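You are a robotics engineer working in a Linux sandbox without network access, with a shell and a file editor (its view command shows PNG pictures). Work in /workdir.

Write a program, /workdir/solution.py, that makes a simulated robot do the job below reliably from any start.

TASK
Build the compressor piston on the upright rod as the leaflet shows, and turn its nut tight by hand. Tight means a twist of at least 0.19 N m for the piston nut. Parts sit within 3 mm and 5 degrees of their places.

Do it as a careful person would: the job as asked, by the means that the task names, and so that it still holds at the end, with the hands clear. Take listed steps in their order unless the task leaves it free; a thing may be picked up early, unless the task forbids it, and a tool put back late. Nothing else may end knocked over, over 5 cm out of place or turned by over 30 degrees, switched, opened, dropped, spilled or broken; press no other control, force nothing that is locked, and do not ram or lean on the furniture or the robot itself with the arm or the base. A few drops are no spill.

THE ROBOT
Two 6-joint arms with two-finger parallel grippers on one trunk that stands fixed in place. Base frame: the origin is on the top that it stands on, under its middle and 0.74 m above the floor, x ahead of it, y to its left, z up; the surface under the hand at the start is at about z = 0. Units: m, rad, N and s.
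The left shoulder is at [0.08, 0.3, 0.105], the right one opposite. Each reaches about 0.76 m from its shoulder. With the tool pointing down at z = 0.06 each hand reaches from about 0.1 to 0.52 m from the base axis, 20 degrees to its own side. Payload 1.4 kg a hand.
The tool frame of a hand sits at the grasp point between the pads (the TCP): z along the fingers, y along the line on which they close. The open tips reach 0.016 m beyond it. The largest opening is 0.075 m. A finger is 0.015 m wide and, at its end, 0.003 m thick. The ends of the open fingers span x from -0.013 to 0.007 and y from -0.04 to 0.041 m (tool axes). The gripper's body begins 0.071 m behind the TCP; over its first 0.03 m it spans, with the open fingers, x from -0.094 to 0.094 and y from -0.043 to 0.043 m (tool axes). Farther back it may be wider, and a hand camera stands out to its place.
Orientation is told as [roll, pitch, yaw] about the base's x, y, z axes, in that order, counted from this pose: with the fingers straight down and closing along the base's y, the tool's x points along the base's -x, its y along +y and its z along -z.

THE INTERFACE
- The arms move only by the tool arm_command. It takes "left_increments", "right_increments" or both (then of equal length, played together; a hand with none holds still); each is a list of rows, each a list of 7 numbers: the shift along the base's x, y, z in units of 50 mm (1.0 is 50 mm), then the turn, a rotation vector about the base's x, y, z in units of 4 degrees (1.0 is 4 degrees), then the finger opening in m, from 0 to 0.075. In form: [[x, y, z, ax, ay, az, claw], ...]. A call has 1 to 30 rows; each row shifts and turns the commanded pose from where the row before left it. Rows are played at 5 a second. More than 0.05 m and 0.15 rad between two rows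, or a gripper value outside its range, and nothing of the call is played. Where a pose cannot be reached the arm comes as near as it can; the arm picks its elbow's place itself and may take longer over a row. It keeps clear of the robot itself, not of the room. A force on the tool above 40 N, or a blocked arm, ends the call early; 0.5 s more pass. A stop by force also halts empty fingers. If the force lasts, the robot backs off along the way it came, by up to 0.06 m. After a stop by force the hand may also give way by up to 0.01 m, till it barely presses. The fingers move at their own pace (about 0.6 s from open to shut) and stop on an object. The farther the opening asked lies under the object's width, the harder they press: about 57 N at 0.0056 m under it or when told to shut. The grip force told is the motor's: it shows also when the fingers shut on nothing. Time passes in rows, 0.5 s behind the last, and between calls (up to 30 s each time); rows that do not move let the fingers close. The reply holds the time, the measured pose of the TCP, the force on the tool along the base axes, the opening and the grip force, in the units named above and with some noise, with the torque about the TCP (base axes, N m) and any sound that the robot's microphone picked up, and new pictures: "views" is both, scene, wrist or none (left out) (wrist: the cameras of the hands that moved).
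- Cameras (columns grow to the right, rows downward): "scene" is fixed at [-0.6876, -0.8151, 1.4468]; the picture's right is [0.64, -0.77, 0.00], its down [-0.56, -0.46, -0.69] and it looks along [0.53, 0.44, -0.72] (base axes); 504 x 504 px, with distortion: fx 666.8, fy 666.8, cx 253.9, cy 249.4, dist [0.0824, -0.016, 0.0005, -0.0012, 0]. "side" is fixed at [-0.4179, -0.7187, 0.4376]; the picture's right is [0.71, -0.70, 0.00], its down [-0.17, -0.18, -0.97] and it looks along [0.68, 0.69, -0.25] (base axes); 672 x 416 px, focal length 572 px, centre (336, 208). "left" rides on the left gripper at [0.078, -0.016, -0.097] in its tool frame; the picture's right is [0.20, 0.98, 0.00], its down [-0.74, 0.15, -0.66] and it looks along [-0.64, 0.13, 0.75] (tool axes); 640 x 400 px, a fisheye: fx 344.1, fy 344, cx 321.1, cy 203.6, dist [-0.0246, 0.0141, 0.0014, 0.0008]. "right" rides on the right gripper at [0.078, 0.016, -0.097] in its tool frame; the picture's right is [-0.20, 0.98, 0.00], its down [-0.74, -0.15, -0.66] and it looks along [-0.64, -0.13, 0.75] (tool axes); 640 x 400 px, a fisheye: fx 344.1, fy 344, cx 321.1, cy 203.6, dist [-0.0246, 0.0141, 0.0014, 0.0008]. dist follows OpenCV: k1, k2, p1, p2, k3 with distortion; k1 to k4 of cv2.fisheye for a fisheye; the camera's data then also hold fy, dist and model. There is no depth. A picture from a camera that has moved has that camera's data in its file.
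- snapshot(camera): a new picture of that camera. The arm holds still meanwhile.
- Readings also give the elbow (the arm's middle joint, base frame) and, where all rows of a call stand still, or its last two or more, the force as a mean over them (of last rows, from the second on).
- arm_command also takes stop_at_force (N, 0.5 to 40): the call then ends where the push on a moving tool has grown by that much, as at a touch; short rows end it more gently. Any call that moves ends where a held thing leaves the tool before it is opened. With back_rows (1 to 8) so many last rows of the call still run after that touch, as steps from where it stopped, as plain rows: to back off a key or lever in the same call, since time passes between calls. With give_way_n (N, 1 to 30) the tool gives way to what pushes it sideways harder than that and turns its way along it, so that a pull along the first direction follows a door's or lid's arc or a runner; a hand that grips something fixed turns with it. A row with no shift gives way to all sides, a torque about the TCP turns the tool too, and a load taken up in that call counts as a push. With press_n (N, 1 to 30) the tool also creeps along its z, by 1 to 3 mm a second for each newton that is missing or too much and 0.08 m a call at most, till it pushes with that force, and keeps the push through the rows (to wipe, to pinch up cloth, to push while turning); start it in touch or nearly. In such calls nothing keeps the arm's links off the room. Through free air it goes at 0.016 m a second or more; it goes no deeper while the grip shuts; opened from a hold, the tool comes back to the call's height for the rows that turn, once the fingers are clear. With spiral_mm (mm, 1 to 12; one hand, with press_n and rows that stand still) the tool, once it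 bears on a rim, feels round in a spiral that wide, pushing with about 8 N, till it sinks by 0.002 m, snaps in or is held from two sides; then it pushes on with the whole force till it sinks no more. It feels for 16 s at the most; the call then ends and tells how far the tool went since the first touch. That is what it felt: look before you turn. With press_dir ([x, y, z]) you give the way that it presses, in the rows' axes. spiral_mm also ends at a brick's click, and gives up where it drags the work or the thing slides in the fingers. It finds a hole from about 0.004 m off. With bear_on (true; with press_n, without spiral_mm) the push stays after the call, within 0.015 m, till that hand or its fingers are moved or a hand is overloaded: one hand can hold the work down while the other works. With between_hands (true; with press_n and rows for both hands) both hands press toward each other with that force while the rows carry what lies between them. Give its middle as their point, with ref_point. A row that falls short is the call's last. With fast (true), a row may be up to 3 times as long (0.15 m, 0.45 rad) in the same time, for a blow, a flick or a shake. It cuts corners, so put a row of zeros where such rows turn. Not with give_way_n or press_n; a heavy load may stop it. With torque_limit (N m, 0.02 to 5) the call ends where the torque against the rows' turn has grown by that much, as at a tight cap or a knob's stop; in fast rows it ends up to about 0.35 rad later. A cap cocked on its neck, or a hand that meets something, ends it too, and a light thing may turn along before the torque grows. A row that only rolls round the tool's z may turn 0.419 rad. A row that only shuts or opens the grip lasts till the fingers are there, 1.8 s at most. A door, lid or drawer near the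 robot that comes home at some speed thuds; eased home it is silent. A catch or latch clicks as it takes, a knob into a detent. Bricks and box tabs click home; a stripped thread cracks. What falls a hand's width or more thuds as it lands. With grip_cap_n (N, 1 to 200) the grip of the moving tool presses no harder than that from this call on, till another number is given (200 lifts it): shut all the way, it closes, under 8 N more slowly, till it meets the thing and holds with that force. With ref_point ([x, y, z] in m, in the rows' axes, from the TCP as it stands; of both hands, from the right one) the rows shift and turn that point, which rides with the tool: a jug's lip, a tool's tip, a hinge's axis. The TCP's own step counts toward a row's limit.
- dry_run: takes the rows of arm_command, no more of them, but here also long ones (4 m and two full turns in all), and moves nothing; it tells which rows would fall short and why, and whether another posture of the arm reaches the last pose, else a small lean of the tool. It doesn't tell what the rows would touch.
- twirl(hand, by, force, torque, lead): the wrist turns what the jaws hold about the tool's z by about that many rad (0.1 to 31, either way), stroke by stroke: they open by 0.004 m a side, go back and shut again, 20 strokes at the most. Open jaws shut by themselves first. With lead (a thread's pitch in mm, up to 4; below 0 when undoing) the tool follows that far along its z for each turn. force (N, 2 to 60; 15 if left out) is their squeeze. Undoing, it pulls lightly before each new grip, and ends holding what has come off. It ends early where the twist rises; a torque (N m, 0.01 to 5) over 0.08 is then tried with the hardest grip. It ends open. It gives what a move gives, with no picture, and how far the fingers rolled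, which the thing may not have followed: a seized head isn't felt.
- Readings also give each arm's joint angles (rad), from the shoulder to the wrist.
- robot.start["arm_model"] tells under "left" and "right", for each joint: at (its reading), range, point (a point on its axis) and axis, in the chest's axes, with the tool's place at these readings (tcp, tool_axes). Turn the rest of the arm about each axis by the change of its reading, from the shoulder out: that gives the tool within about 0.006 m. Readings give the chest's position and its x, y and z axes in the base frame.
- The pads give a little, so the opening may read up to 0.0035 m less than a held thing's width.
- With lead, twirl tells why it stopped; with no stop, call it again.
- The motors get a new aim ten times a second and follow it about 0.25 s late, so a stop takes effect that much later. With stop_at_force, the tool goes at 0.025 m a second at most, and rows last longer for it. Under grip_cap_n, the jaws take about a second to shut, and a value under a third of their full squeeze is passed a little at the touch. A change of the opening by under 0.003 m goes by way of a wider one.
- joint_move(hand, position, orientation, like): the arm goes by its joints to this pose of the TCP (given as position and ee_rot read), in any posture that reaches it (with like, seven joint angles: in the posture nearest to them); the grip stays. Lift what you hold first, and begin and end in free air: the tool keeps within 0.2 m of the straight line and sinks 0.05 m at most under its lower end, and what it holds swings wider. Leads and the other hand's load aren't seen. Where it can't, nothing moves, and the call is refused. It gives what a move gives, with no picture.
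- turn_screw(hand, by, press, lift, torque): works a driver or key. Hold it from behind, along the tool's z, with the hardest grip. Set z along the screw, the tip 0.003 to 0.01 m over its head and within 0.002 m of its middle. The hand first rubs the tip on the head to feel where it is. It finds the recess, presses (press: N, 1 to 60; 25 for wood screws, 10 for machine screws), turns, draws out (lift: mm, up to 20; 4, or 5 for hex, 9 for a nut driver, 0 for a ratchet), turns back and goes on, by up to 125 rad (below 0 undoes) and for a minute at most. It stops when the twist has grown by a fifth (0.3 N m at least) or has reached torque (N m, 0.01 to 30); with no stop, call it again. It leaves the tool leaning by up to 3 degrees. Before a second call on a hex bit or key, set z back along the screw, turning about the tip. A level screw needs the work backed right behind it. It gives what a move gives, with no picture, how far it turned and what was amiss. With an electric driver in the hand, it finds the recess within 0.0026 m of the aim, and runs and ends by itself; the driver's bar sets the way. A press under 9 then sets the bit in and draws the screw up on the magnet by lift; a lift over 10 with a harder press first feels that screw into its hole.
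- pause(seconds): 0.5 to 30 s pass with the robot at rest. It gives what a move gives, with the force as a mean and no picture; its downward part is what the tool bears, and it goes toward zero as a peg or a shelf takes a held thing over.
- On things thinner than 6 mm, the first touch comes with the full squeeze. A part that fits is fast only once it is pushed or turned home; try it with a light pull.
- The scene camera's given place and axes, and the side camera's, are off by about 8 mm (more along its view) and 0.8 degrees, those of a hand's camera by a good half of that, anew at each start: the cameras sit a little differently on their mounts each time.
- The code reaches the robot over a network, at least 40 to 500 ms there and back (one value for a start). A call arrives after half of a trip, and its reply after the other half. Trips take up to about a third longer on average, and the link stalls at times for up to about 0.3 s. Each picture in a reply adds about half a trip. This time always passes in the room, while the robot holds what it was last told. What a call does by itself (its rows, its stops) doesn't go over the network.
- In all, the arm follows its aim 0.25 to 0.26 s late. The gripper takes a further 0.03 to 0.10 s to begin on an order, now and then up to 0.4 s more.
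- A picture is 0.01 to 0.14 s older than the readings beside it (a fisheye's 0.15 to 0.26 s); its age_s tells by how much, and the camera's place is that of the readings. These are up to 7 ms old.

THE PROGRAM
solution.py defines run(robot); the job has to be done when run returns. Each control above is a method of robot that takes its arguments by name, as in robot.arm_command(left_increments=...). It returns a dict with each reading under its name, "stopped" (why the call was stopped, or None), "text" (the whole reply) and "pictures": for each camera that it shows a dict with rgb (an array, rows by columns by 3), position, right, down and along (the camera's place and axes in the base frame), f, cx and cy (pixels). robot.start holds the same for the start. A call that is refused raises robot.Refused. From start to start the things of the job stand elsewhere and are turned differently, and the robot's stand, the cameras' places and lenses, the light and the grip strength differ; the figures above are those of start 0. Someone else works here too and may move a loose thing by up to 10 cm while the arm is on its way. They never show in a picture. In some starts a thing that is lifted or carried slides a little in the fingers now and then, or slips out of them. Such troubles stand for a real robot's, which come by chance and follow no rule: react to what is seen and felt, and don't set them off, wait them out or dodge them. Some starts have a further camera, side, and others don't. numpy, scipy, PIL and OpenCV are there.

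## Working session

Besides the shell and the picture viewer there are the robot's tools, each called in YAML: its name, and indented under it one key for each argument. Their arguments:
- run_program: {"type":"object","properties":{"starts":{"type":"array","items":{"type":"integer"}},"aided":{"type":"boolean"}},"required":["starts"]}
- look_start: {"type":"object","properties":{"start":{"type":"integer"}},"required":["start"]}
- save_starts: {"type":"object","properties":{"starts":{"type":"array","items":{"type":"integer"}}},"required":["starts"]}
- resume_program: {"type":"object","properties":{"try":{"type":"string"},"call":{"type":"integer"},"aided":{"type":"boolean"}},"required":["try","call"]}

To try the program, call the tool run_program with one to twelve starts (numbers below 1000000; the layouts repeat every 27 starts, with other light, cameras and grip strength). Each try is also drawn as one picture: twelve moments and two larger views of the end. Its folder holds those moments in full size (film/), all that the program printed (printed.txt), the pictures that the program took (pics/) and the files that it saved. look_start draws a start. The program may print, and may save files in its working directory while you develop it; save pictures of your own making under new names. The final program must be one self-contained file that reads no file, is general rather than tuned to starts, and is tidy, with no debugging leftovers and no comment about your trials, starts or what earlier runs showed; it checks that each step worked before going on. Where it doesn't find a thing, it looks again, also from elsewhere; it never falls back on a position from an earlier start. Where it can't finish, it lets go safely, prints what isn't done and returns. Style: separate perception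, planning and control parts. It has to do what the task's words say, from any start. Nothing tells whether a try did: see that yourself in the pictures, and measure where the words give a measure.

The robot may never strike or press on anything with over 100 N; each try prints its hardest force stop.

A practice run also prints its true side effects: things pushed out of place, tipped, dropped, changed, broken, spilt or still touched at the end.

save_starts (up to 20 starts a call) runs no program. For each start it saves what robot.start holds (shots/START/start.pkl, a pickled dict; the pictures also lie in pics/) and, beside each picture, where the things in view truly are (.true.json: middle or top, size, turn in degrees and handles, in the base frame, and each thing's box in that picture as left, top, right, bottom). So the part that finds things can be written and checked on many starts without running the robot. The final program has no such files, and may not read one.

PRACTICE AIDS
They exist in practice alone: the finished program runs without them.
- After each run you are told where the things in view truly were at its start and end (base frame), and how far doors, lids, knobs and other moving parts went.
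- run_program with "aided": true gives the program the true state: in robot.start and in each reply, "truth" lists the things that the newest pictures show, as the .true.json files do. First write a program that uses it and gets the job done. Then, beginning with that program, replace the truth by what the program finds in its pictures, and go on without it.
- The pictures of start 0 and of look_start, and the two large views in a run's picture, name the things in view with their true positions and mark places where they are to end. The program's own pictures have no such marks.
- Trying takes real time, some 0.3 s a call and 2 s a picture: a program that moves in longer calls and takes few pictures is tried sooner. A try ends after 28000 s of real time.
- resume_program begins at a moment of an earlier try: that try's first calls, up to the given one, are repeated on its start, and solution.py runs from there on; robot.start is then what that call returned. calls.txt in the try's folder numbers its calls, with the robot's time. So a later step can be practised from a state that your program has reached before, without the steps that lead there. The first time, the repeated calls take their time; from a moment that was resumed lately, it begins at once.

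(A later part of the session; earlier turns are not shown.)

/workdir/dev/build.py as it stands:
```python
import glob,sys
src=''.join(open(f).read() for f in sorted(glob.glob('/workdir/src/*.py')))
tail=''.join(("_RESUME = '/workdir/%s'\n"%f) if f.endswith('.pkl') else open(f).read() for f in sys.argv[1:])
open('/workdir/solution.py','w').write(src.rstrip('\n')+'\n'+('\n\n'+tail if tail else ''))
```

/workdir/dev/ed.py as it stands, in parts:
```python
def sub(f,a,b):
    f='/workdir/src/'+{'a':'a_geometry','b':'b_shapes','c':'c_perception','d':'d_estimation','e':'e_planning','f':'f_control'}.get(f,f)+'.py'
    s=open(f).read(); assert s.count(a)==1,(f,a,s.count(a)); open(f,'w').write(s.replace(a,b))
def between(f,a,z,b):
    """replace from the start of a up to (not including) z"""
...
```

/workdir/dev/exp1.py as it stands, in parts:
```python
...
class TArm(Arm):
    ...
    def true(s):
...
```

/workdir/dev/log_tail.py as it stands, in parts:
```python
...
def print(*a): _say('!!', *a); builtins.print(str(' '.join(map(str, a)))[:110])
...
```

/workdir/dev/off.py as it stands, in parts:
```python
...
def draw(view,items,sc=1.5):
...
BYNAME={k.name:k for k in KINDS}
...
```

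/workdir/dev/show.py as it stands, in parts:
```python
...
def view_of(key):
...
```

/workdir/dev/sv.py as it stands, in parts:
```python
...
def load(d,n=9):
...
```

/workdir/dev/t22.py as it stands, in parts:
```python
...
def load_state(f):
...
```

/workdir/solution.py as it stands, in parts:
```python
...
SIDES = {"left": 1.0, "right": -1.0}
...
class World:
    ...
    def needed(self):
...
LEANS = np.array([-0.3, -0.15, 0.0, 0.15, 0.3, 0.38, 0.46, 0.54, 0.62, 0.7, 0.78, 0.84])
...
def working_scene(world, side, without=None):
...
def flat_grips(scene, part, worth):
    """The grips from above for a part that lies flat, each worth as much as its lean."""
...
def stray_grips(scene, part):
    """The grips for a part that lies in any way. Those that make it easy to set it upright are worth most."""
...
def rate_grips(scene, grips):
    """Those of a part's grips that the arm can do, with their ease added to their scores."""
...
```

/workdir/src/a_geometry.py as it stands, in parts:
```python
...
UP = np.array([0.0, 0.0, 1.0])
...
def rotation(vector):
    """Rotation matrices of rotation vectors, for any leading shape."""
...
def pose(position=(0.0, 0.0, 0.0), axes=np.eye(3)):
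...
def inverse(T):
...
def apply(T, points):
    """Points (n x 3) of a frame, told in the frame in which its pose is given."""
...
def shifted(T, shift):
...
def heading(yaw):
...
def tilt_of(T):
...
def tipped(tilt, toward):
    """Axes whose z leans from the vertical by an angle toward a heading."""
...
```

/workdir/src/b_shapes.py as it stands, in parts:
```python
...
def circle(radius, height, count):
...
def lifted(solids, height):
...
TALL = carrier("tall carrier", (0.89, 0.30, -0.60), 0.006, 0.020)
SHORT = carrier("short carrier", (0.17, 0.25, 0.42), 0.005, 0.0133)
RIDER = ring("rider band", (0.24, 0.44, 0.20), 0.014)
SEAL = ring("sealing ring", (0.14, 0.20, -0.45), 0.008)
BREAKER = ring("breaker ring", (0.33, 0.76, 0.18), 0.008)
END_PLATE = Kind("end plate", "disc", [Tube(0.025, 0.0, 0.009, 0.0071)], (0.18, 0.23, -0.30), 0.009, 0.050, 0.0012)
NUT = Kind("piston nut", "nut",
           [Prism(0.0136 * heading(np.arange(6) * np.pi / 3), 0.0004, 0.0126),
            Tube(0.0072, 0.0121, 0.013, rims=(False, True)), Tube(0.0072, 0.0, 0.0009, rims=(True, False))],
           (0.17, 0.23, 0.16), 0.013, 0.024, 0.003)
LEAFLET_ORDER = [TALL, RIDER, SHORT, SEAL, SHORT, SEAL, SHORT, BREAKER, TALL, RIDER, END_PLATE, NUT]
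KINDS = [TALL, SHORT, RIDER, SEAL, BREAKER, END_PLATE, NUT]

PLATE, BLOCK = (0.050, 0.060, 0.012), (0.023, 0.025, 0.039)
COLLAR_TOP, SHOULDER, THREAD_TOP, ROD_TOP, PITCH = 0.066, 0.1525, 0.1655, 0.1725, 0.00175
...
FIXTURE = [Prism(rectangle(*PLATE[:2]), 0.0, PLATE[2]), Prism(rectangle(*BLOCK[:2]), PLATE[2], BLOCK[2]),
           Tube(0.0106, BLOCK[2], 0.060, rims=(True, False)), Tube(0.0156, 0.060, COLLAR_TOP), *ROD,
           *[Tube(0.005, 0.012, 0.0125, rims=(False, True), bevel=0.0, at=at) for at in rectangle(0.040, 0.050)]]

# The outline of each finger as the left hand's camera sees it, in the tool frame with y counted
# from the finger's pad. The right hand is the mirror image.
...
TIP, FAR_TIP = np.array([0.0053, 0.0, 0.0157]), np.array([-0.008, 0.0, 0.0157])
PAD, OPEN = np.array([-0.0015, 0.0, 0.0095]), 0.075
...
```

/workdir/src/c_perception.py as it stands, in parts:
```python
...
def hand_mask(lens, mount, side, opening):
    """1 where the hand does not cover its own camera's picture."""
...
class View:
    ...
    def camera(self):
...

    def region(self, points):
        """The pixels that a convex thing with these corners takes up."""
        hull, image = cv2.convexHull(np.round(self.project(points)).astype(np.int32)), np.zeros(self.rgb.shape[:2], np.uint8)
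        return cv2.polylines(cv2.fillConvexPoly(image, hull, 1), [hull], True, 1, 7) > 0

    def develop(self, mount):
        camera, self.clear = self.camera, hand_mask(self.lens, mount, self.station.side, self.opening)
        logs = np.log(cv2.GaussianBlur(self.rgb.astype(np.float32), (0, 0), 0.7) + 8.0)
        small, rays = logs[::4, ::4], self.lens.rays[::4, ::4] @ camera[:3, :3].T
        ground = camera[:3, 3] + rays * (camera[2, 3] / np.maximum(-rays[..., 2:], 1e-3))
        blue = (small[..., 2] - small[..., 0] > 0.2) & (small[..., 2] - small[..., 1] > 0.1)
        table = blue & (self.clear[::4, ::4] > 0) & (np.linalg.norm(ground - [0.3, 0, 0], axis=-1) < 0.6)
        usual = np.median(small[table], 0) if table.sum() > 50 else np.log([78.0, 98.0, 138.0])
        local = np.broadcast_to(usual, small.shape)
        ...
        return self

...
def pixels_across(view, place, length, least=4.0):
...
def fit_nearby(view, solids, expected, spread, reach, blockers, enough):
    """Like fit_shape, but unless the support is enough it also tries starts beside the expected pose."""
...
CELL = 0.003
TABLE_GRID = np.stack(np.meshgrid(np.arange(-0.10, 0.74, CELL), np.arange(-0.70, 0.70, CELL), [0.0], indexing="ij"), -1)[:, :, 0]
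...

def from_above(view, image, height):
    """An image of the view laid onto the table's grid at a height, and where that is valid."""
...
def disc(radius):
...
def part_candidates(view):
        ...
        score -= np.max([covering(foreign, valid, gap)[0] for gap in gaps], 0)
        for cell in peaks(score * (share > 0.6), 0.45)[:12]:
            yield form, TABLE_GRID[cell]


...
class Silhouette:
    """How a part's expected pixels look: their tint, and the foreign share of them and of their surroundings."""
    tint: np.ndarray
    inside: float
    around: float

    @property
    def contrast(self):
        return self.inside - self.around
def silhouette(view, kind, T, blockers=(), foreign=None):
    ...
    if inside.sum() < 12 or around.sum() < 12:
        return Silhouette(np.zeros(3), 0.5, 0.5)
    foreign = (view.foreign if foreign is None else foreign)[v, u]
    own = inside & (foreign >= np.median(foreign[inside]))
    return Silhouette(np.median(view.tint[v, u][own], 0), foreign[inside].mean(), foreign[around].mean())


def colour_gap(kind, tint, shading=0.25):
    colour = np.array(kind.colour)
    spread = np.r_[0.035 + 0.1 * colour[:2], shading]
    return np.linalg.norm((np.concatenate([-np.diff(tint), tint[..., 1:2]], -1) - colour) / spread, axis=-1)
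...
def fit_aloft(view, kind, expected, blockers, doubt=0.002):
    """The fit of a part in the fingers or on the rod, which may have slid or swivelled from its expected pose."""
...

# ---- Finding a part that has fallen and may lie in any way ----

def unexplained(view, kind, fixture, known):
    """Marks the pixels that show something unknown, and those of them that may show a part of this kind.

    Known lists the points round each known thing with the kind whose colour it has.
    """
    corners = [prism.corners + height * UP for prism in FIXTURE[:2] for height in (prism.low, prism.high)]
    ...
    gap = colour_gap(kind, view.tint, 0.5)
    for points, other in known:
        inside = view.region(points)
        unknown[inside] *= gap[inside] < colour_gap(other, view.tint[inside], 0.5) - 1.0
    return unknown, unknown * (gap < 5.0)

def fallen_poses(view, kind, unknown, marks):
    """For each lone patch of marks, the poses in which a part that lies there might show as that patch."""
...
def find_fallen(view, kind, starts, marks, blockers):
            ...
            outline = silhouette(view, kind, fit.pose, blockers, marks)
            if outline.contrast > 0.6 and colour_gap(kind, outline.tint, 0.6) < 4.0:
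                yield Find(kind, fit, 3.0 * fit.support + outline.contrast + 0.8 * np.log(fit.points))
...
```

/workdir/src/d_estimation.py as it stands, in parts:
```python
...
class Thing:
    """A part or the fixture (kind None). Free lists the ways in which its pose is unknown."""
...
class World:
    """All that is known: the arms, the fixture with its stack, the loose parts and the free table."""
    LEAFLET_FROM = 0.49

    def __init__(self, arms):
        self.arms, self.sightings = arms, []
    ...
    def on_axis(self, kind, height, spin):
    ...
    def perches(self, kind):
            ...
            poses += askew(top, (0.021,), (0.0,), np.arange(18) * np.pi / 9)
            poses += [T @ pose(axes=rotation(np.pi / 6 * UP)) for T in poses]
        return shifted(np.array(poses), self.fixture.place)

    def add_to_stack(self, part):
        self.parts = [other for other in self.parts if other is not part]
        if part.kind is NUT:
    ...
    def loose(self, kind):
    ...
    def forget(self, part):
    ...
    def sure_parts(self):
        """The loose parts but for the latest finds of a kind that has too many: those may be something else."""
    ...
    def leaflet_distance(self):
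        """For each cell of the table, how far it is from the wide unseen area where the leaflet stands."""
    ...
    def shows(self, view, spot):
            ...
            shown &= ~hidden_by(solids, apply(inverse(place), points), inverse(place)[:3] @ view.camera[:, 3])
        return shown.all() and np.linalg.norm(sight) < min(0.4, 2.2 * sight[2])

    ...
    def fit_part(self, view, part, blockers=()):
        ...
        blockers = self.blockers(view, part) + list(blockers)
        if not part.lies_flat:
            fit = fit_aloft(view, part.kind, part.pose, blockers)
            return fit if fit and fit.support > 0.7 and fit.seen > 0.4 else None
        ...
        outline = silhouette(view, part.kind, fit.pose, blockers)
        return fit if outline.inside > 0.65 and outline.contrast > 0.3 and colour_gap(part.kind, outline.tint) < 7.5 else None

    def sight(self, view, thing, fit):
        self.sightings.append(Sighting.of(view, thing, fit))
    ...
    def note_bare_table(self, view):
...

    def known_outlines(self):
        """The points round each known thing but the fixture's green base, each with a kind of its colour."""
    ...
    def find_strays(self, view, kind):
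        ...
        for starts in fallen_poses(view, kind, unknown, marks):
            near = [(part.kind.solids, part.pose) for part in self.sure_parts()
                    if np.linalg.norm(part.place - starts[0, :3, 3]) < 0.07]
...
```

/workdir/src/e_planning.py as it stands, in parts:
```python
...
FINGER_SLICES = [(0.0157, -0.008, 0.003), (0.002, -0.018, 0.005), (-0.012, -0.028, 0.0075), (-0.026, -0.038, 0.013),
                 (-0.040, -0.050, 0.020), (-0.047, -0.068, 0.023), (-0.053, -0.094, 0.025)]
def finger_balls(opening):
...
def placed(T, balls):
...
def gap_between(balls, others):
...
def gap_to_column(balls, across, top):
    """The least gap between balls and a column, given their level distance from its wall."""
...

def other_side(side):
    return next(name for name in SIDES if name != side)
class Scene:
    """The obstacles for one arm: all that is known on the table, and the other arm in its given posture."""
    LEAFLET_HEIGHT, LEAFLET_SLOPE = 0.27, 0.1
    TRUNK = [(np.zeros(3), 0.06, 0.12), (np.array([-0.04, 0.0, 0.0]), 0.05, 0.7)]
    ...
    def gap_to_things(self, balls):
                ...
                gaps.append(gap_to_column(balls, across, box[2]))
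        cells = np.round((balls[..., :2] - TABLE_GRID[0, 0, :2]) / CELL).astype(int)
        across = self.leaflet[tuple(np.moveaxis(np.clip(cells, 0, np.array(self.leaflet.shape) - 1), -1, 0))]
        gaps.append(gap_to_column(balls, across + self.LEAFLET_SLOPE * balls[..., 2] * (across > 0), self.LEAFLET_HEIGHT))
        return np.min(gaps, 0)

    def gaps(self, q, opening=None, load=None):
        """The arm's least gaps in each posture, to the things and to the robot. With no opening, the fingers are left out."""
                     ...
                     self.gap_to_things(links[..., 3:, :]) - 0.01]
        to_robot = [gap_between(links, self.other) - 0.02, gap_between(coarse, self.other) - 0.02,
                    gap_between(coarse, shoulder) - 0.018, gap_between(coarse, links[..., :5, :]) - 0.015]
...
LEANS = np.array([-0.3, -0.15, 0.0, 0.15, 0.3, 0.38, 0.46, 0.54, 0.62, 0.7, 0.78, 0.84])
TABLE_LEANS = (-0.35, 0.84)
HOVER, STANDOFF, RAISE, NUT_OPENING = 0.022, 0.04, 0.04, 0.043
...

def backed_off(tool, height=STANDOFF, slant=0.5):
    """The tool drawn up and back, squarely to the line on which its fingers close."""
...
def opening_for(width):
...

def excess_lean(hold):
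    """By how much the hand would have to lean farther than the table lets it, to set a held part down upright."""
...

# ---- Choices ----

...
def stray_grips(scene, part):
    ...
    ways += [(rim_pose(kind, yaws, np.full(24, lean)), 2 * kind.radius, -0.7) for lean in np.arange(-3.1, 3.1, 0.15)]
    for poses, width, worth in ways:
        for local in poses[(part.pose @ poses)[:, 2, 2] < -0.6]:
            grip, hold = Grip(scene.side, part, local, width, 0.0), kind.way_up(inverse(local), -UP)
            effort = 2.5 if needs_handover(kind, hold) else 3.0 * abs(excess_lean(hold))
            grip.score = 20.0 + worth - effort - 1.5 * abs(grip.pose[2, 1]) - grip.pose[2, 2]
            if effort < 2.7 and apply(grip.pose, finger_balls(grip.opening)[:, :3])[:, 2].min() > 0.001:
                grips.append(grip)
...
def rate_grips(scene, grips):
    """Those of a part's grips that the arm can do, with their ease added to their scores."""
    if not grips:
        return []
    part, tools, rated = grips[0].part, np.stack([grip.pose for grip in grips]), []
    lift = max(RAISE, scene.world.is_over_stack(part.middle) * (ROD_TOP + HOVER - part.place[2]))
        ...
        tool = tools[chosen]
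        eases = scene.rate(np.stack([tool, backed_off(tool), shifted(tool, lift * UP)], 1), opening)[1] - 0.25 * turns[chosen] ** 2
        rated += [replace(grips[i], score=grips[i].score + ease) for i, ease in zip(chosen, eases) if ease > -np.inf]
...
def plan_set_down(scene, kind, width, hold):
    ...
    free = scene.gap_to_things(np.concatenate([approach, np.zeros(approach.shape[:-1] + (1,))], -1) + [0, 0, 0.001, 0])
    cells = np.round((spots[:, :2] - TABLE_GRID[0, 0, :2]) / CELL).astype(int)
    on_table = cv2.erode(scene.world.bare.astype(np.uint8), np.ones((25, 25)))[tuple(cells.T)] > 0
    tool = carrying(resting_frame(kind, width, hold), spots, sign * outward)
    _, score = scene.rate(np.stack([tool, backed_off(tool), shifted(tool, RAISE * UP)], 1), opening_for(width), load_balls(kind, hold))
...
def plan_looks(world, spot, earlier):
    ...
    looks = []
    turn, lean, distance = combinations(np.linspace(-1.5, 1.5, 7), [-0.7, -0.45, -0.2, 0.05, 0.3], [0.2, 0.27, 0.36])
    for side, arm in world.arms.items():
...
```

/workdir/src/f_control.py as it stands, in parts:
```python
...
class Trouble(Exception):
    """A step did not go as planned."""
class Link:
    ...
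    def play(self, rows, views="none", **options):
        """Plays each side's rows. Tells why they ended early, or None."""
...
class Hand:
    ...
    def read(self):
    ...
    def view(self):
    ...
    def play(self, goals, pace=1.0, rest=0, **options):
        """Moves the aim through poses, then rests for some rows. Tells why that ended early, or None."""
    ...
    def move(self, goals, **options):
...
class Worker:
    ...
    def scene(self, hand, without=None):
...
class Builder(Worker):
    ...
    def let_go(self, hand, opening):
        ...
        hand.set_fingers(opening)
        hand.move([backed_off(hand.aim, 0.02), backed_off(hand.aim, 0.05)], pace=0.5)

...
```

View /workdir/dev/t.png

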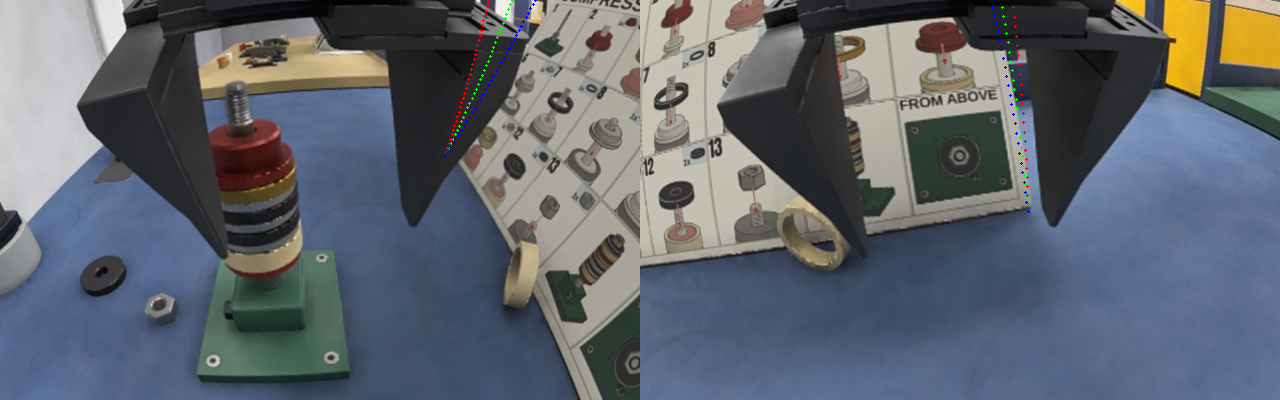

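```bash
cd /workdir; export OMP_NUM_THREADS=1; cp -r src dev/src_020; python - <<'E'
import json,glob
print({tuple(t['size']) for f in glob.glob('/workdir/shots/*/pics/*scene*.true.json') for t in (lambda j: j if isinstance(j,list) else j.get('things',[]))(json.load(open(f))) if t['name']=='leaflet'})
E
PYTHONPATH=dev:$PYTHONPATH python - <<'E'
from ed import *
# leaflet slope
sub('e','LEAFLET_HEIGHT, LEAFLET_SLOPE = 0.27, 0.1','LEAFLET_HEIGHT, LEAFLET_SLOPE = 0.27, 0.35')
between('e','''        cells = np.round((balls[..., :2] - TABLE_GRID''','''        return np.min(gaps, 0)''','''        feet = balls[..., :2] - np.minimum(balls[..., 2:3], self.LEAFLET_HEIGHT) * [self.LEAFLET_SLOPE, 0.0]
        gaps.append(gap_to_column(balls, on_grid(self.leaflet, feet), self.LEAFLET_HEIGHT))
''')
sub('e','''    cells = np.round((spots[:, :2] - TABLE_GRID[0, 0, :2]) / CELL).astype(int)
    on_table = cv2.erode(scene.world.bare.astype(np.uint8), np.ones((25, 25)))[tuple(cells.T)] > 0
''','''    on_table = on_grid(cv2.erode(scene.world.bare.astype(np.uint8), np.ones((25, 25))), spots) > 0
''')
sub('c','''def from_above(view''','''def on_grid(values, points):
    """The values that a map of the table holds under some points."""
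    cells = np.clip(np.round((points[..., :2] - TABLE_GRID[0, 0, :2]) / CELL), 0, np.array(values.shape) - 1).astype(int)
    return values[cells[..., 0], cells[..., 1]]


def from_above(view''')
sub('c','''    def region(self, points):''','''    def ground(self, stride=1):
        """Where each pixel's line of sight meets the table's plane."""
        rays = self.lens.rays[::stride, ::stride] @ self.camera[:3, :3].T
        return self.camera[:3, 3] + rays * (self.camera[2, 3] / np.maximum(-rays[..., 2:], 1e-3))

    def region(self, points):''')
sub('c','''        camera, self.clear = self.camera, hand_mask(''','''        self.clear = hand_mask(''')
sub('c','''        small, rays = logs[::4, ::4], self.lens.rays[::4, ::4] @ camera[:3, :3].T
        ground = camera[:3, 3] + rays * (camera[2, 3] / np.maximum(-rays[..., 2:], 1e-3))
''','''        small = logs[::4, ::4]
''')
sub('c','np.linalg.norm(ground - [0.3, 0, 0], axis=-1)','np.linalg.norm(self.ground(4) - [0.3, 0, 0], axis=-1)')
# colours
sub('c','''def colour_gap(kind, tint, shading=0.25):
    colour = np.array(kind.colour)
    spread = np.r_[0.035 + 0.1 * colour[:2], shading]''','''def colour_gap(colour, tint, shading=0.25):
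    spread = [0.035 + 0.1 * colour[0], 0.035 + 0.1 * colour[1], shading]''')
import re
for m in 'c_perception','d_estimation':
    f='src/%s.py'%m; s=open(f).read()
    s=s.replace('colour_gap(kind, ','colour_gap(kind.colour, ').replace('colour_gap(part.kind, ','colour_gap(part.kind.colour, '); open(f,'w').write(s)
sub('b','''PLATE, BLOCK =''','''STEEL, PAPER = SHORT.colour, (0.19, 0.32, 0.55)

PLATE, BLOCK =''')
sub('b','''KINDS = [TALL, SHORT, RIDER, SEAL, BREAKER, END_PLATE, NUT]

STEEL''','''KINDS = [TALL, SHORT, RIDER, SEAL, BREAKER, END_PLATE, NUT]
STEEL''')
sub('c','''    Known lists the points round each known thing with the kind whose colour it has.
''','''    Known lists the pixels of each known thing with its colour.
''')
sub('c','''    for points, other in known:
        inside = view.region(points)
        unknown[inside] *= gap[inside] < colour_gap(other, view.tint[inside], 0.5) - 1.0''','''    for inside, colour in known:
        unknown[inside] *= gap[inside] < colour_gap(colour, view.tint[inside], 0.5) - 1.0''')
sub('c','def fallen_poses(view, kind, unknown, marks):','def fallen_poses(view, kind, unknown, marks, bare):')
sub('c','''* (share > 0.6)
    tilts =''','''* (share > 0.6)
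    score *= cv2.dilate(bare.astype(np.uint8), disc(0.045))
    tilts =''')
between('d','''    def known_outlines(self):''','''            near = [''','''    def known_regions(self, view):
        """The pixels of each known thing but the fixture's green base, with its colour."""
        parts = self.sure_parts() + [self.on_axis(kind, lift, 0.0) for kind, lift in self.stack]
        steel = [np.vstack([circle(tube.radius, z, 8)[0] + tube.at for z in (tube.low, tube.high)]) for tube in FIXTURE[2:]]
        return ([(view.region(part.outline), part.kind.colour) for part in parts]
                + [(view.region(apply(self.fixture.pose, points)), STEEL) for points in steel]
                + [(on_grid(self.leaflet_distance(), view.ground()) == 0.0, PAPER)])

    def find_strays(self, view, kind):
        """The finds of a further part of a kind that lies in any way, best first."""
        finds, (unknown, marks) = [], unexplained(view, kind, self.fixture.pose, self.known_regions(view))
        for starts in fallen_poses(view, kind, unknown, marks, self.bare):
''')
# fit_part
between('d','''        if not part.lies_flat:
            fit = fit_aloft(view, part.kind, part.pose, blockers)''','''    def sight(self''','''        fit = (fit_flat if part.lies_flat else fit_stray)(view, part.kind, part.pose, blockers)
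        if fit is None:
            return None
        outline = silhouette(view, part.kind, fit.pose, blockers)
        stands_out = outline.inside > 0.65 and (outline.contrast > 0.3 or not part.lies_flat)
        return fit if stands_out and colour_gap(part.kind.colour, outline.tint, 0.25 if part.lies_flat else 0.6) < 7.5 else None

''')
sub('c','''# ---- Finding a part that has fallen''','''def fit_flat(view, kind, expected, blockers):
    """The fit of a known part that lies flat on the table, or None."""
    reach = pixels_across(view, expected[:3, 3], 0.003)
    fit = fit_nearby(view, kind.solids, expected, [0.004] * 3 + [0.015, 0.015, 0.1], reach, blockers, 0.8)
    return fit if fit and fit.support >= 0.65 and fit.seen >= 0.6 else None


def fit_stray(view, kind, expected, blockers):
    """The fit of a known part that lies in any way, or None, also where a carrier fits better the other way up."""
    fit = fit_aloft(view, kind, expected, blockers)
    if not fit or fit.support < 0.7 or fit.seen < 0.4:
        return None
    flipped = kind.is_carrier and fit_aloft(view, kind, expected @ kind.flip, blockers, 0.004)
    return None if flipped and flipped.support > fit.support + 0.03 else fit


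# ---- Finding a part that has fallen''')
sub('d','''            poses += [T @ pose(axes=rotation(np.pi / 6 * UP)) for T in poses]
''','''            poses += [T @ pose(axes=rotation(np.pi / 6 * UP)) for T in poses]
            poses += [pose(offset * heading(toward) + (top + kind.grip_width / 2) * UP, tipped(np.pi / 2, toward + turn))
                      @ pose(-kind.height / 2 * UP, rotation((toward + turn + np.pi / 6) * UP))
                      for turn, offset in ((0.0, 0.016), (0.8, 0.02), (1.6, 0.021), (2.4, 0.02)) for toward in np.arange(18) * np.pi / 9]
''')
sub('d','''        return shown.all() and np.linalg.norm(sight) < min(0.4, 2.2 * sight[2])''','''        before_leaflet = spot[0] > self.LEAFLET_FROM
        return shown.all() and np.linalg.norm(sight) < min(0.4, (1.3 if before_leaflet else 2.2) * sight[2])''')
sub('e','[-0.7, -0.45, -0.2, 0.05, 0.3], [0.2','np.arange(-0.7, 0.9, 0.25), [0.2')
# rod against fingers
sub('e','''def other_side(side):''','''def gap_to_fingers(tool, opening, balls):
    """The least gap between balls and the solid fingers, for things so thin that they might pass between the fingers' balls."""
    x, y, z = np.moveaxis(apply(inverse(tool), balls[:, :3]), -1, 0)
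    levels, far, thick = np.transpose(FINGER_SLICES[::-1])
    out = np.abs(y) - opening / 2
    beyond = np.maximum([np.interp(z, levels, far) - x, -out, -0.07 - z], [x - TIP[0], out - np.interp(z, levels, thick), z - TIP[2]])
    return (np.linalg.norm(np.maximum(beyond, 0.0), axis=0) - balls[:, 3]).min(-1)


def other_side(side):''')
sub('e','''        to_robot = [gap_between(links''','''        if opening and self.world.fixture:
            rod = np.array([[0.0, 0.0, z, 0.006] for z in np.arange(ROD_TOP - 0.003, self.world.stack_top, -0.006)])
            to_things.append(gap_to_fingers(tool, opening, placed(self.world.fixture.pose, rod)))
        to_robot = [gap_between(links''')
sub('e','''np.stack([tool, backed_off(tool), shifted(tool, lift * UP)], 1), opening)[1] - 0.25''','''np.stack([tool, backed_off(tool, 0.02), backed_off(tool), shifted(tool, lift * UP)], 1), opening)[1] - 0.25''')
# face grips and resting
sub('e','''def backed_off(tool''','''def face_pose(kind, around, sign):
    """The tool poses, in a part's own frame, at which the pads meet its two faces from any side."""
    axes = rotation(np.multiply.outer(around, UP)) @ np.array([[0.0, 0.0, 1.0], [sign, 0.0, 0.0], [0.0, sign, 0.0]])
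    return pose(kind.height / 2 * UP - (kind.radius - 0.008) * axes[..., 2] - axes @ PAD, axes)


def backed_off(tool''')
between('e','''def excess_lean(hold):''','''# ---- Choices''','''def righting(hold):
    """The least turn in the tool frame that takes a held part's axis to where up can be for a hand at the table."""
    axis = hold[:3, 2]
    lean = np.clip(np.arctan2(-axis[0] + 0.06 * abs(axis[1]), -axis[2] + 0.2 * abs(axis[1])), *TABLE_LEANS)
    roll = np.clip(np.arcsin(np.clip(axis[1], -1.0, 1.0)), -TABLE_ROLL, TABLE_ROLL)
    up = np.array([-np.sin(lean) * np.cos(roll), np.sin(roll), -np.cos(lean) * np.cos(roll)])
    return Rotation.align_vectors([up], [axis])[0]


def needs_handover(kind, hold):
    return kind.is_carrier and righting(hold).magnitude() > 0.6 and abs(hold[1, 2]) < 0.5


def resting_frame(kind, width, hold):
    """The frame in the tool that meets the table when a held part is set down, as nearly upright as may be."""
    if righting(hold).magnitude() > righting(hold @ kind.flip).magnitude() + 0.3 * kind.is_carrier:
        hold = hold @ kind.flip
    axes = righting(hold).as_matrix() @ hold[:3, :3]
    points, middle = np.vstack([apply(hold, kind.rims), finger_balls(opening_for(width))[:, :3]]), kind.middle(hold)
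    return pose(middle + ((points - middle) @ axes[:, 2]).min() * axes[:, 2], axes)


''')
sub('e','TABLE_LEANS = (-0.35, 0.84)','TABLE_LEANS, TABLE_ROLL = (-0.35, 0.84), 0.55')
sub('e','''    for poses, width, worth in ways:''','''    ways += [(face_pose(kind, yaws, sign), kind.height, -0.7) for sign in (1.0, -1.0)]
    for poses, width, worth in ways:''')
sub('e','3.0 * abs(excess_lean(hold))','3.0 * righting(hold).magnitude()')
sub('e','if effort < 2.7 and apply(','if apply(')
sub('f','''        hand.move([backed_off(hand.aim, 0.02), backed_off(hand.aim, 0.05)], pace=0.5)''','''        hand.play([backed_off(hand.aim, 0.02), backed_off(hand.aim, 0.05)], pace=0.5)''')
sub('f','''        if not grips:
            raise Trouble("there is no way to take it")''','''        if not grips:
            self.world.forget(self.world.loose(kind)[-1])
            raise Trouble("there is no way to take it as it seems to lie")''')
E
python dev/build.py; cat > dev/t35.py <<'E'
# stray finder on logged views: t35.py run state kind key...
import sys
args=sys.argv[1:]; sys.argv=['x',args[0]]
from show import *
from t22 import load_state
w=load_state(args[0]+'/state_%s.pkl'%args[1]); kind=[k for k in KINDS if k.name.startswith(args[2])][0]; ims=[]
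for key in args[3:]:
    v=view_of(key); w.fixture.pose=V[key][3]; w.parts=[Thing(BYNAME[k],T) for k,T in V[key][7] if k!=kind.name]; w.note_bare_table(v); t0=time.time()
    fs=w.find_strays(v,kind)
    print(key,'%.1fs'%(time.time()-t0),len(fs),*['%s tilt %.0f sup %.2f sc %.1f |'%(np.round(kind.middle(f.fit.pose)*1000),np.degrees(tilt_of(f.fit.pose)),f.fit.support,f.score) for f in fs[:3]])
    im=draw(v,[(kind.solids,f.fit.pose,(0,255,0)) for f in fs[:1]],1.0); m=unexplained(v,kind,w.fixture.pose,w.known_regions(v))[1][::-1,::-1]
    ims.append(np.hstack([im,(m[...,None]*[255,255,255]).astype(np.uint8)]))
cv2.imwrite('dev/t.png',cv2.resize(np.vstack(ims[:4]),None,fx=0.8,fy=0.8,interpolation=cv2.INTER_AREA))
E
PYTHONPATH=dev:$PYTHONPATH python dev/t35.py runs/020_start8 9 rider 425r 428l 440r 478r 447l 454r 469l
```

```text
{(0.42, 0.193, 0.265)}
425r 6.5s 2 [520. -69.  27.] tilt 90 sup 0.83 sc 7.6 | [520. -69.  27.] tilt 90 sup 0.82 sc 7.6 |
428l 7.9s 0
440r 6.9s 5 [ 589. -244.   34.] tilt 100 sup 0.90 sc 7.6 | [ 593. -245.   35.] tilt 80 sup 0.87 sc 7.4 | [ 592. -245.   36.] tilt 80 sup 0.87 sc 7.4 |
478r 6.2s 1 [ 343. -662.   30.] tilt 31 sup 0.74 sc 7.0 |
447l 10.0s 6 [333. -57. 152.] tilt 0 sup 0.81 sc 6.7 | [333. -57. 152.] tilt 1 sup 0.81 sc 6.7 | [330. -58. 152.] tilt 1 sup 0.79 sc 6.7 |
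454r 5.6s 2 [520. -68.  27.] tilt 90 sup 0.87 sc 7.6 | [520. -68.  27.] tilt 90 sup 0.87 sc 7.6 |
469l 7.1s 7 [621. 133.  33.] tilt 57 sup 0.77 sc 7.6 | [684. 184.  26.] tilt 93 sup 0.88 sc 7.4 | [685. 183.  29.] tilt 93 sup 0.90 sc 7.4 |
```

View /workdir/dev/t.png

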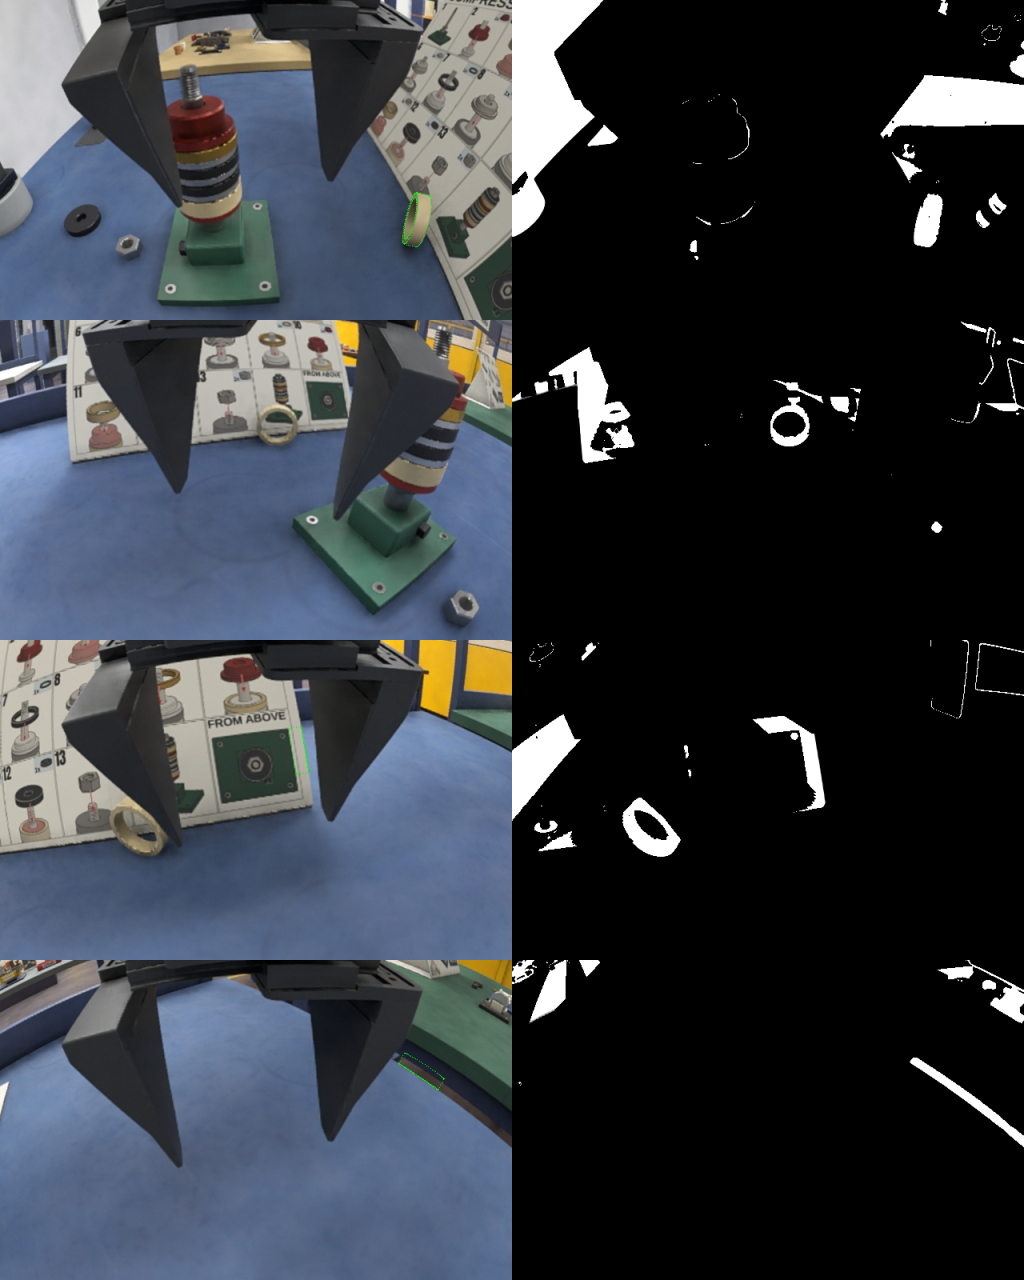

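```bash
cd /workdir; export OMP_NUM_THREADS=1; PYTHONPATH=dev:$PYTHONPATH python - <<'E'
from ed import *
between('c','''    def ground(self''','''    def region(self''','''    def meets(self, level, stride=1):
        """Where each pixel's line of sight comes down to a level."""
        rays = self.lens.rays[::stride, ::stride] @ self.camera[:3, :3].T
        return self.camera[:3, 3] + rays * ((self.camera[2, 3] - level) / np.maximum(-rays[..., 2:], 1e-3))

''')
sub('c','self.ground(4)','self.meets(0.0, 4)')
sub('d','''                + [(on_grid(self.leaflet_distance(), view.ground()) == 0.0, PAPER)])''','''                + [(np.any(leaflet, 0), PAPER)])''')
sub('d','''        return ([(view.region(part.outline)''','''        distance = self.leaflet_distance()
        leaflet = [on_grid(distance, leaflet_foot(view.meets(level))) == 0.0 for level in (0.0, 0.015, 0.035, 0.06, 0.1)]
        return ([(view.region(part.outline)''')
sub('e','''    LEAFLET_HEIGHT, LEAFLET_SLOPE = 0.27, 0.35
''','')
between('e','''        feet = balls[..., :2]''','''        return np.min(gaps, 0)''','''        gaps.append(gap_to_column(balls, on_grid(self.leaflet, leaflet_foot(balls[..., :3])), LEAFLET_HEIGHT))
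''')
sub('b','''# The outline of each finger''','''LEAFLET_FROM, LEAFLET_HEIGHT, LEAFLET_SLOPE = 0.49, 0.27, 0.35


def leaflet_foot(points):
    """The leaflet leans back from the robot: takes points down to the table along that slope."""
    return points - np.minimum(points[..., 2:], LEAFLET_HEIGHT) * [LEAFLET_SLOPE, 0.0, 1.0]


# The outline of each finger''')
sub('d','''    LEAFLET_FROM = 0.49

''','''
''')
f='src/d_estimation.py'; s=open(f).read(); open(f,'w').write(s.replace('self.LEAFLET_FROM','LEAFLET_FROM'))
sub('c','''    around: float

''','''    around: float
    spill: float

''')
sub('c','''"""How a part's expected pixels look: their tint, and the foreign share of them and of their surroundings."""''','''"""How a part's expected pixels look: their tint, the foreign share of them and of their surroundings,
    and the foreign area around them as a share of their own."""''')
sub('c','Silhouette(np.zeros(3), 0.5, 0.5)','Silhouette(np.zeros(3), 0.5, 0.5, 1.0)')
sub('c','''foreign[inside].mean(), foreign[around].mean())''','''foreign[inside].mean(), foreign[around].mean(),
                      foreign[around].sum() / inside.sum())''')
sub('c','''            if outline.contrast > 0.6 and colour_gap''','''            if outline.contrast > 0.6 and outline.spill < 0.4 and colour_gap''')
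E
python dev/build.py; PYTHONPATH=dev:$PYTHONPATH python dev/t35.py runs/020_start8 9 rider 425r 428l 440r 478r 447l 454r 469l;  PYTHONPATH=dev:$PYTHONPATH python dev/t35.py runs/020_start18 11 piston 525l 528r 530r 534l 536l; cat dev/t28.py
```

```text
425r 6.7s 2 [520. -69.  27.] tilt 90 sup 0.83 sc 7.6 | [520. -69.  27.] tilt 90 sup 0.82 sc 7.6 |
428l 7.3s 0
440r 6.9s 5 [ 592. -245.   34.] tilt 100 sup 0.89 sc 7.5 | [ 593. -246.   34.] tilt 80 sup 0.87 sc 7.4 | [511. -74.  33.] tilt 92 sup 0.73 sc 7.4 |
478r 6.1s 1 [ 343. -662.   30.] tilt 31 sup 0.74 sc 7.0 |
447l 9.5s 6 [333. -57. 152.] tilt 0 sup 0.81 sc 6.7 | [333. -57. 152.] tilt 1 sup 0.81 sc 6.7 | [330. -58. 152.] tilt 1 sup 0.79 sc 6.7 |
454r 5.9s 2 [520. -68.  27.] tilt 90 sup 0.87 sc 7.6 | [520. -68.  27.] tilt 90 sup 0.87 sc 7.6 |
469l 8.3s 0
525l 11.3s 0
528r 8.8s 0
530r 7.2s 0
534l 9.6s 0
536l 10.9s 1 [348.  -9. 168.] tilt 93 sup 0.94 sc 7.6 |
from off import *
import re,solution
DBG=[]; _s=solution.silhouette
def sil(view,kind,T,b=(),f=None):
    o=_s(view,kind,T,b,f)
    pass
    return o
solution.silhouette=sil; FITS=[]; _f=solution.fit_shape
def fs(*a): FITS.append(_f(*a)); return FITS[-1]
solution.fit_shape=fs
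def pic(L,i,s): p=dict(L[i]['pictures'][s]); p['rgb']=cv2.imdecode(p['rgb'],1); return p
for d in sys.argv[1:]:
    L=pickle.load(open(d+'/log.pkl','rb')); VV=pickle.load(open(d+'/views.pkl','rb')); ims=[]
    for line in open(d+'/dev.txt'):
        if not line.startswith('DROP') or 'found' in line or 'None' in line: continue
        kind=BYNAME[line[5:].split(' |')[0]]; a,b=map(int,line.split()[-2:]); m=re.search(r'array\(\[(.*?)\]\), (\d+)',line); c=np.array(eval(m[1]))/1000
        if c[2]>0.06 or c[2]<0: continue
        print(d[-6:],kind.name,c*1000,m[2])
        for i,s,cam,fix,stack,held,mount,parts in VV:
            if not a<=i<=b: continue
            p=pic(L,i,s); v=View(Station(s,None,cam),Lens(p),p['rgb'],L[i][s+'_width']).develop(mount); t0=time.time()
            built=[(FIXTURE+[x for k,z in stack for x in lifted(BYNAME[k].solids,z)],fix)]
            known=[(apply(T,BYNAME[k].rims),BYNAME[k]) for k,T in parts+[(k,fix@pose(z*UP)) for k,z in stack]]+[(apply(fix,np.vstack([circle(t.radius,z,8)[0]+t.at for z in (t.low,t.high)])),SHORT) for t in FIXTURE[2:]]; unk,marks=unexplained(v,kind,fix,known); items=[]; out=[]
            for starts in fallen_poses(v,kind,unk,marks):
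                DBG.clear(); FITS.clear()
                f=find_stray(v,kind,starts,marks,built+[(BYNAME[k].solids,T) for k,T in parts if np.linalg.norm(T[:3,3]-starts[0][:3,3])<0.07])
                if f:
                    o=silhouette(v,kind,f.fit.pose,built,marks)
                    out.append('%s t%.0f sup %.2f in %.2f ar %.2f'%(np.round((apply(inverse(fix),[kind.middle(f.fit.pose)])[0]-c)*1000).astype(int),np.degrees(tilt_of(f.fit.pose)),f.fit.support,o.inside,o.around)); items.append((kind.solids,f.fit.pose,(0,255,0)))
                else: out.append('-%s %s'%(np.round((apply(inverse(fix),[kind.middle(starts[0])])[0]-c)[:2]*1000).astype(int),max([(round(float(x.support),2),round(np.degrees(tilt_of(x.pose))),round(float(x.seen),1)) for x in FITS if x and x.seen>.5],default=0)))
            print('   ',i,'%.0fs'%(time.time()-t0),*out,flush=True)
            u=(v.lens.size-v.project(apply(fix,[c])[0]))*2; x,y=int(np.clip(u[0],100,1180)),int(np.clip(u[1],90,710))
            ims.append(cv2.putText(np.ascontiguousarray(draw(v,items,2.0)[y-90:y+90,x-100:x+100]),str(i),(5,18),0,.6,(0,255,255),2))
    while len(ims)%8: ims.append(ims[0]*0)
    cv2.imwrite('dev/t_%s.png'%d[-1],np.vstack([np.hstack(ims[i:i+8]) for i in range(0,len(ims),8)]))
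```

View /workdir/dev/t.png

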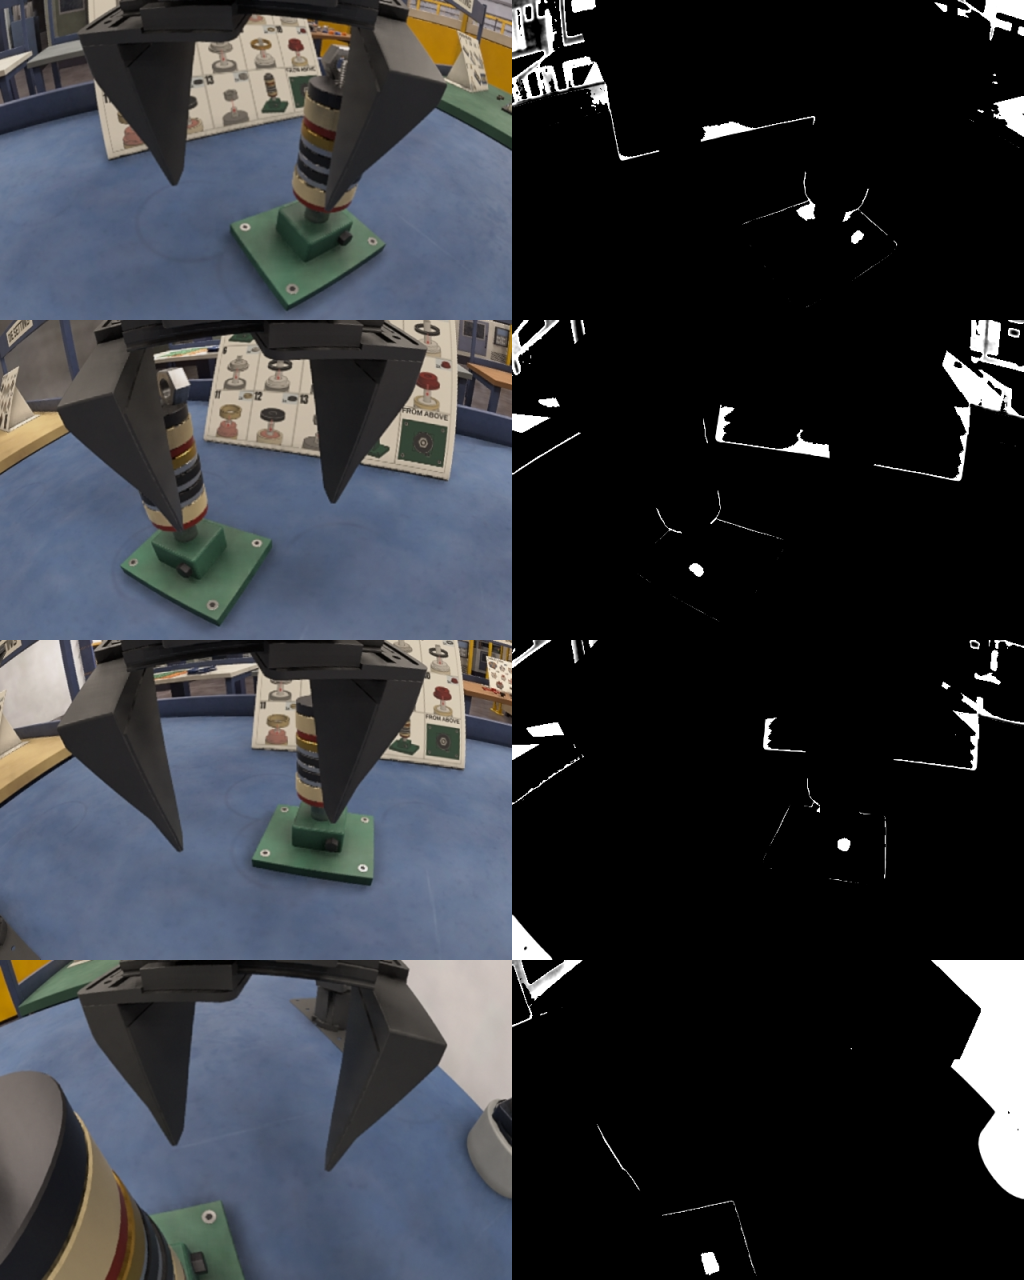

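```bash
cd /workdir; export OMP_NUM_THREADS=1; PYTHONPATH=dev:$PYTHONPATH python - <<'E'
from ed import *
sub('d','leaflet_foot(view.meets(level))) == 0.0 for','leaflet_foot(view.meets(level))) < 0.01 for')
E
python dev/build.py; cat > dev/t36.py <<'E'
import sys
sys.argv=['x','runs/020_start3']
import show
from show import *
from t22 import load_state
def use(d):
    show.L=pickle.load(open(d+'/log.pkl','rb')); show.V={'%d%s'%(v[0],v[1][0]):v for v in pickle.load(open(d+'/views.pkl','rb'))}
for d in ['runs/020_start3','runs/020_start0','runs/020_start18','runs/020_start19','runs/019_start6','runs/019_start9']:
    use(d); out=[]
    for key,v in show.V.items():
        for k,T in v[7]:
            kind=BYNAME[k]
            if kind.is_carrier and abs(T[2,3])>1e-9 and np.linalg.norm(T[:3,3]-v[2][:3,3])<0.3 and len(out)<14:
                view=view_of(key); a=fit_aloft(view,kind,T,()); b=a and fit_aloft(view,kind,T@kind.flip,(),0.004)
                if a and a.support>0.7: out.append('%s t%.0f %.2f/%.2f'%(key,np.degrees(tilt_of(T)),a.support,b.support if b else 0))
    print(d,*out,sep=' | ')
for d in ['runs/017_start6','runs/017_start7','runs/017_start10','runs/017_start13','runs/017_start15']:
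    use(d); out=[]
    for key,v in show.V.items():
        for k,T in v[7]:
            if k==NUT.name and T[2,3]>0.1:
                view=view_of(key); b=[(FIXTURE+[x for k,z in v[4] for x in lifted(BYNAME[k].solids,z)],v[3])]; a=fit_stray(view,NUT,T,b)
                if a: o=silhouette(view,NUT,a.pose,b); out.append('%.2f/%.1f'%(o.inside,colour_gap(NUT.colour,o.tint,0.6)))
                else: out.append('-')
    print(d,*out)
E
PYTHONPATH=dev:$PYTHONPATH python dev/t36.py
```

```text
runs/020_start3 | 34r t1 0.74/0.50 | 104l t175 0.79/0.80 | 184l t6 0.81/0.70 | 186l t7 0.77/0.76 | 189r t6 0.86/0.67 | 192r t6 0.90/0.79 | 199r t175 0.71/0.79
runs/020_start0 | 368l t152 0.84/0.00 | 371r t152 0.82/0.00 | 374r t153 0.94/0.00
runs/020_start18 | 91r t178 0.86/0.51 | 93r t178 0.83/0.00 | 96r t178 0.84/0.51 | 384r t153 0.86/0.00 | 386r t153 0.87/0.00 | 389r t152 0.89/0.00
runs/020_start19 | 38l t1 0.79/0.69 | 41r t1 0.78/0.60 | 44r t1 0.77/0.62 | 148l t14 0.77/0.68 | 151r t14 0.73/0.68 | 154r t14 0.78/0.72 | 401r t2 0.81/0.71
runs/019_start6 | 50r t179 0.88/0.00 | 52r t179 0.86/0.00 | 55r t179 0.88/0.00 | 180r t179 0.84/0.00 | 182r t179 0.85/0.53 | 185r t179 0.86/0.55
runs/019_start9 | 47l t179 0.87/0.00 | 49l t179 0.83/0.00 | 52l t179 0.90/0.00
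runs/017_start6 0.95/0.8 0.98/1.4 1.00/1.4 0.99/1.3 0.99/0.9 1.00/1.3 1.00/1.3 1.00/1.4 1.00/1.1
runs/017_start7 1.00/1.0 1.00/0.5 1.00/1.6 1.00/1.6 1.00/1.7 1.00/1.9 1.00/1.9 1.00/1.7 1.00/1.9
runs/017_start10 1.00/1.1 1.00/0.6 1.00/1.0 1.00/1.3 1.00/1.4 1.00/1.3 1.00/1.4 1.00/1.5 1.00/1.6
runs/017_start13 0.99/1.3 0.99/1.2 1.00/1.6 1.00/1.4 1.00/1.3 1.00/1.4 1.00/1.5 1.00/1.5 1.00/1.9
runs/017_start15 0.93/0.4 0.94/1.2 0.97/1.0 0.98/0.9 0.99/1.1 0.99/0.9 1.00/0.8 1.00/1.1 1.00/1.0
```

```bash
cd /workdir; export OMP_NUM_THREADS=1; cat > dev/t37.py <<'E'
# how often a randomly fallen part has no grip
from t22 import *
import solution
rng=np.random.default_rng(int(sys.argv[1])); N=int(sys.argv[2]); bad=[]; t0=time.time(); n=0
files=sorted(glob.glob('runs/017_*/state_*.pkl'))
while n<N:
    f=files[rng.integers(len(files))]; w=load_state(f); kind=w.needed[0]; w.parts.remove(w.loose(kind)[0])
    c=w.fixture.place+np.r_[rng.normal(0,0.12,2),0]; local=np.abs(apply(inverse(w.fixture.pose),[c])[0][:2]); R=kind.radius
    if on_grid(w.leaflet_distance(),c)<R or np.linalg.norm(c)<0.06+R or any(np.linalg.norm(c-p.place)<R+p.kind.radius for p in w.parts) or any(np.linalg.norm(c-a.chain.base)<0.05+R for a in w.arms.values()): continue
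    if np.linalg.norm(np.maximum(local-BLOCK[:2],0))<R: continue
    onplate=(local<PLATE[:2]).all()
    if not onplate and np.linalg.norm(np.maximum(local-PLATE[:2],0))<R: continue
    mode=rng.choice(['flat','flat','side' if kind is NUT or kind is RIDER else 'flip' if kind.is_carrier else 'flat'])
    axes=tipped({'flat':0.,'flip':np.pi,'side':np.pi/2}[mode],rng.uniform(0,6.3))@rotation(rng.uniform(0,6.3)*UP)
    T=pose(c-kind.height/2*axes[:,2],axes); T[2,3]-=apply(T,kind.rims)[:,2].min()-0.012*onplate
    part=Thing.on_table(kind,T) if mode=='flat' and not onplate else Thing(kind,T); w.parts.append(part); n+=1
    gs=[]
    for side in SIDES:
        sc=working_scene(w,side,part); gs+=rate_grips(sc,flat_grips(sc,part,{l:0 for l in LEANS}) if part.lies_flat else stray_grips(sc,part))
    if len(gs)<3: print(f[9:],kind.name,mode,'plate'*bool(onplate),c[:2],(c-w.fixture.place)[:2],len(gs),'leaf %.0f'%(on_grid(w.leaflet_distance(),c)*1000),flush=True)
print(n,time.time()-t0)
E
(PYTHONPATH=dev:$PYTHONPATH timeout 560 python dev/t37.py 1 130 > dev/o1.txt 2>&1 &  PYTHONPATH=dev:$PYTHONPATH timeout 560 python dev/t37.py 2 130 > dev/o2.txt 2>&1; wait); cat dev/o1.txt dev/o2.txt
```

```text
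130 147.76257038116455
start6/state_10.pkl end plate flat  [ 0.41 -0.02] [ 0.08 -0.01] 2 leaf 159
start15/state_11.pkl piston nut flat  [0.31 0.03] [-0.02  0.08] 0 leaf 255
start17/state_11.pkl piston nut flat plate [ 0.38 -0.06] [ 0.05 -0.01] 0 leaf 204
130 141.74509644508362
```

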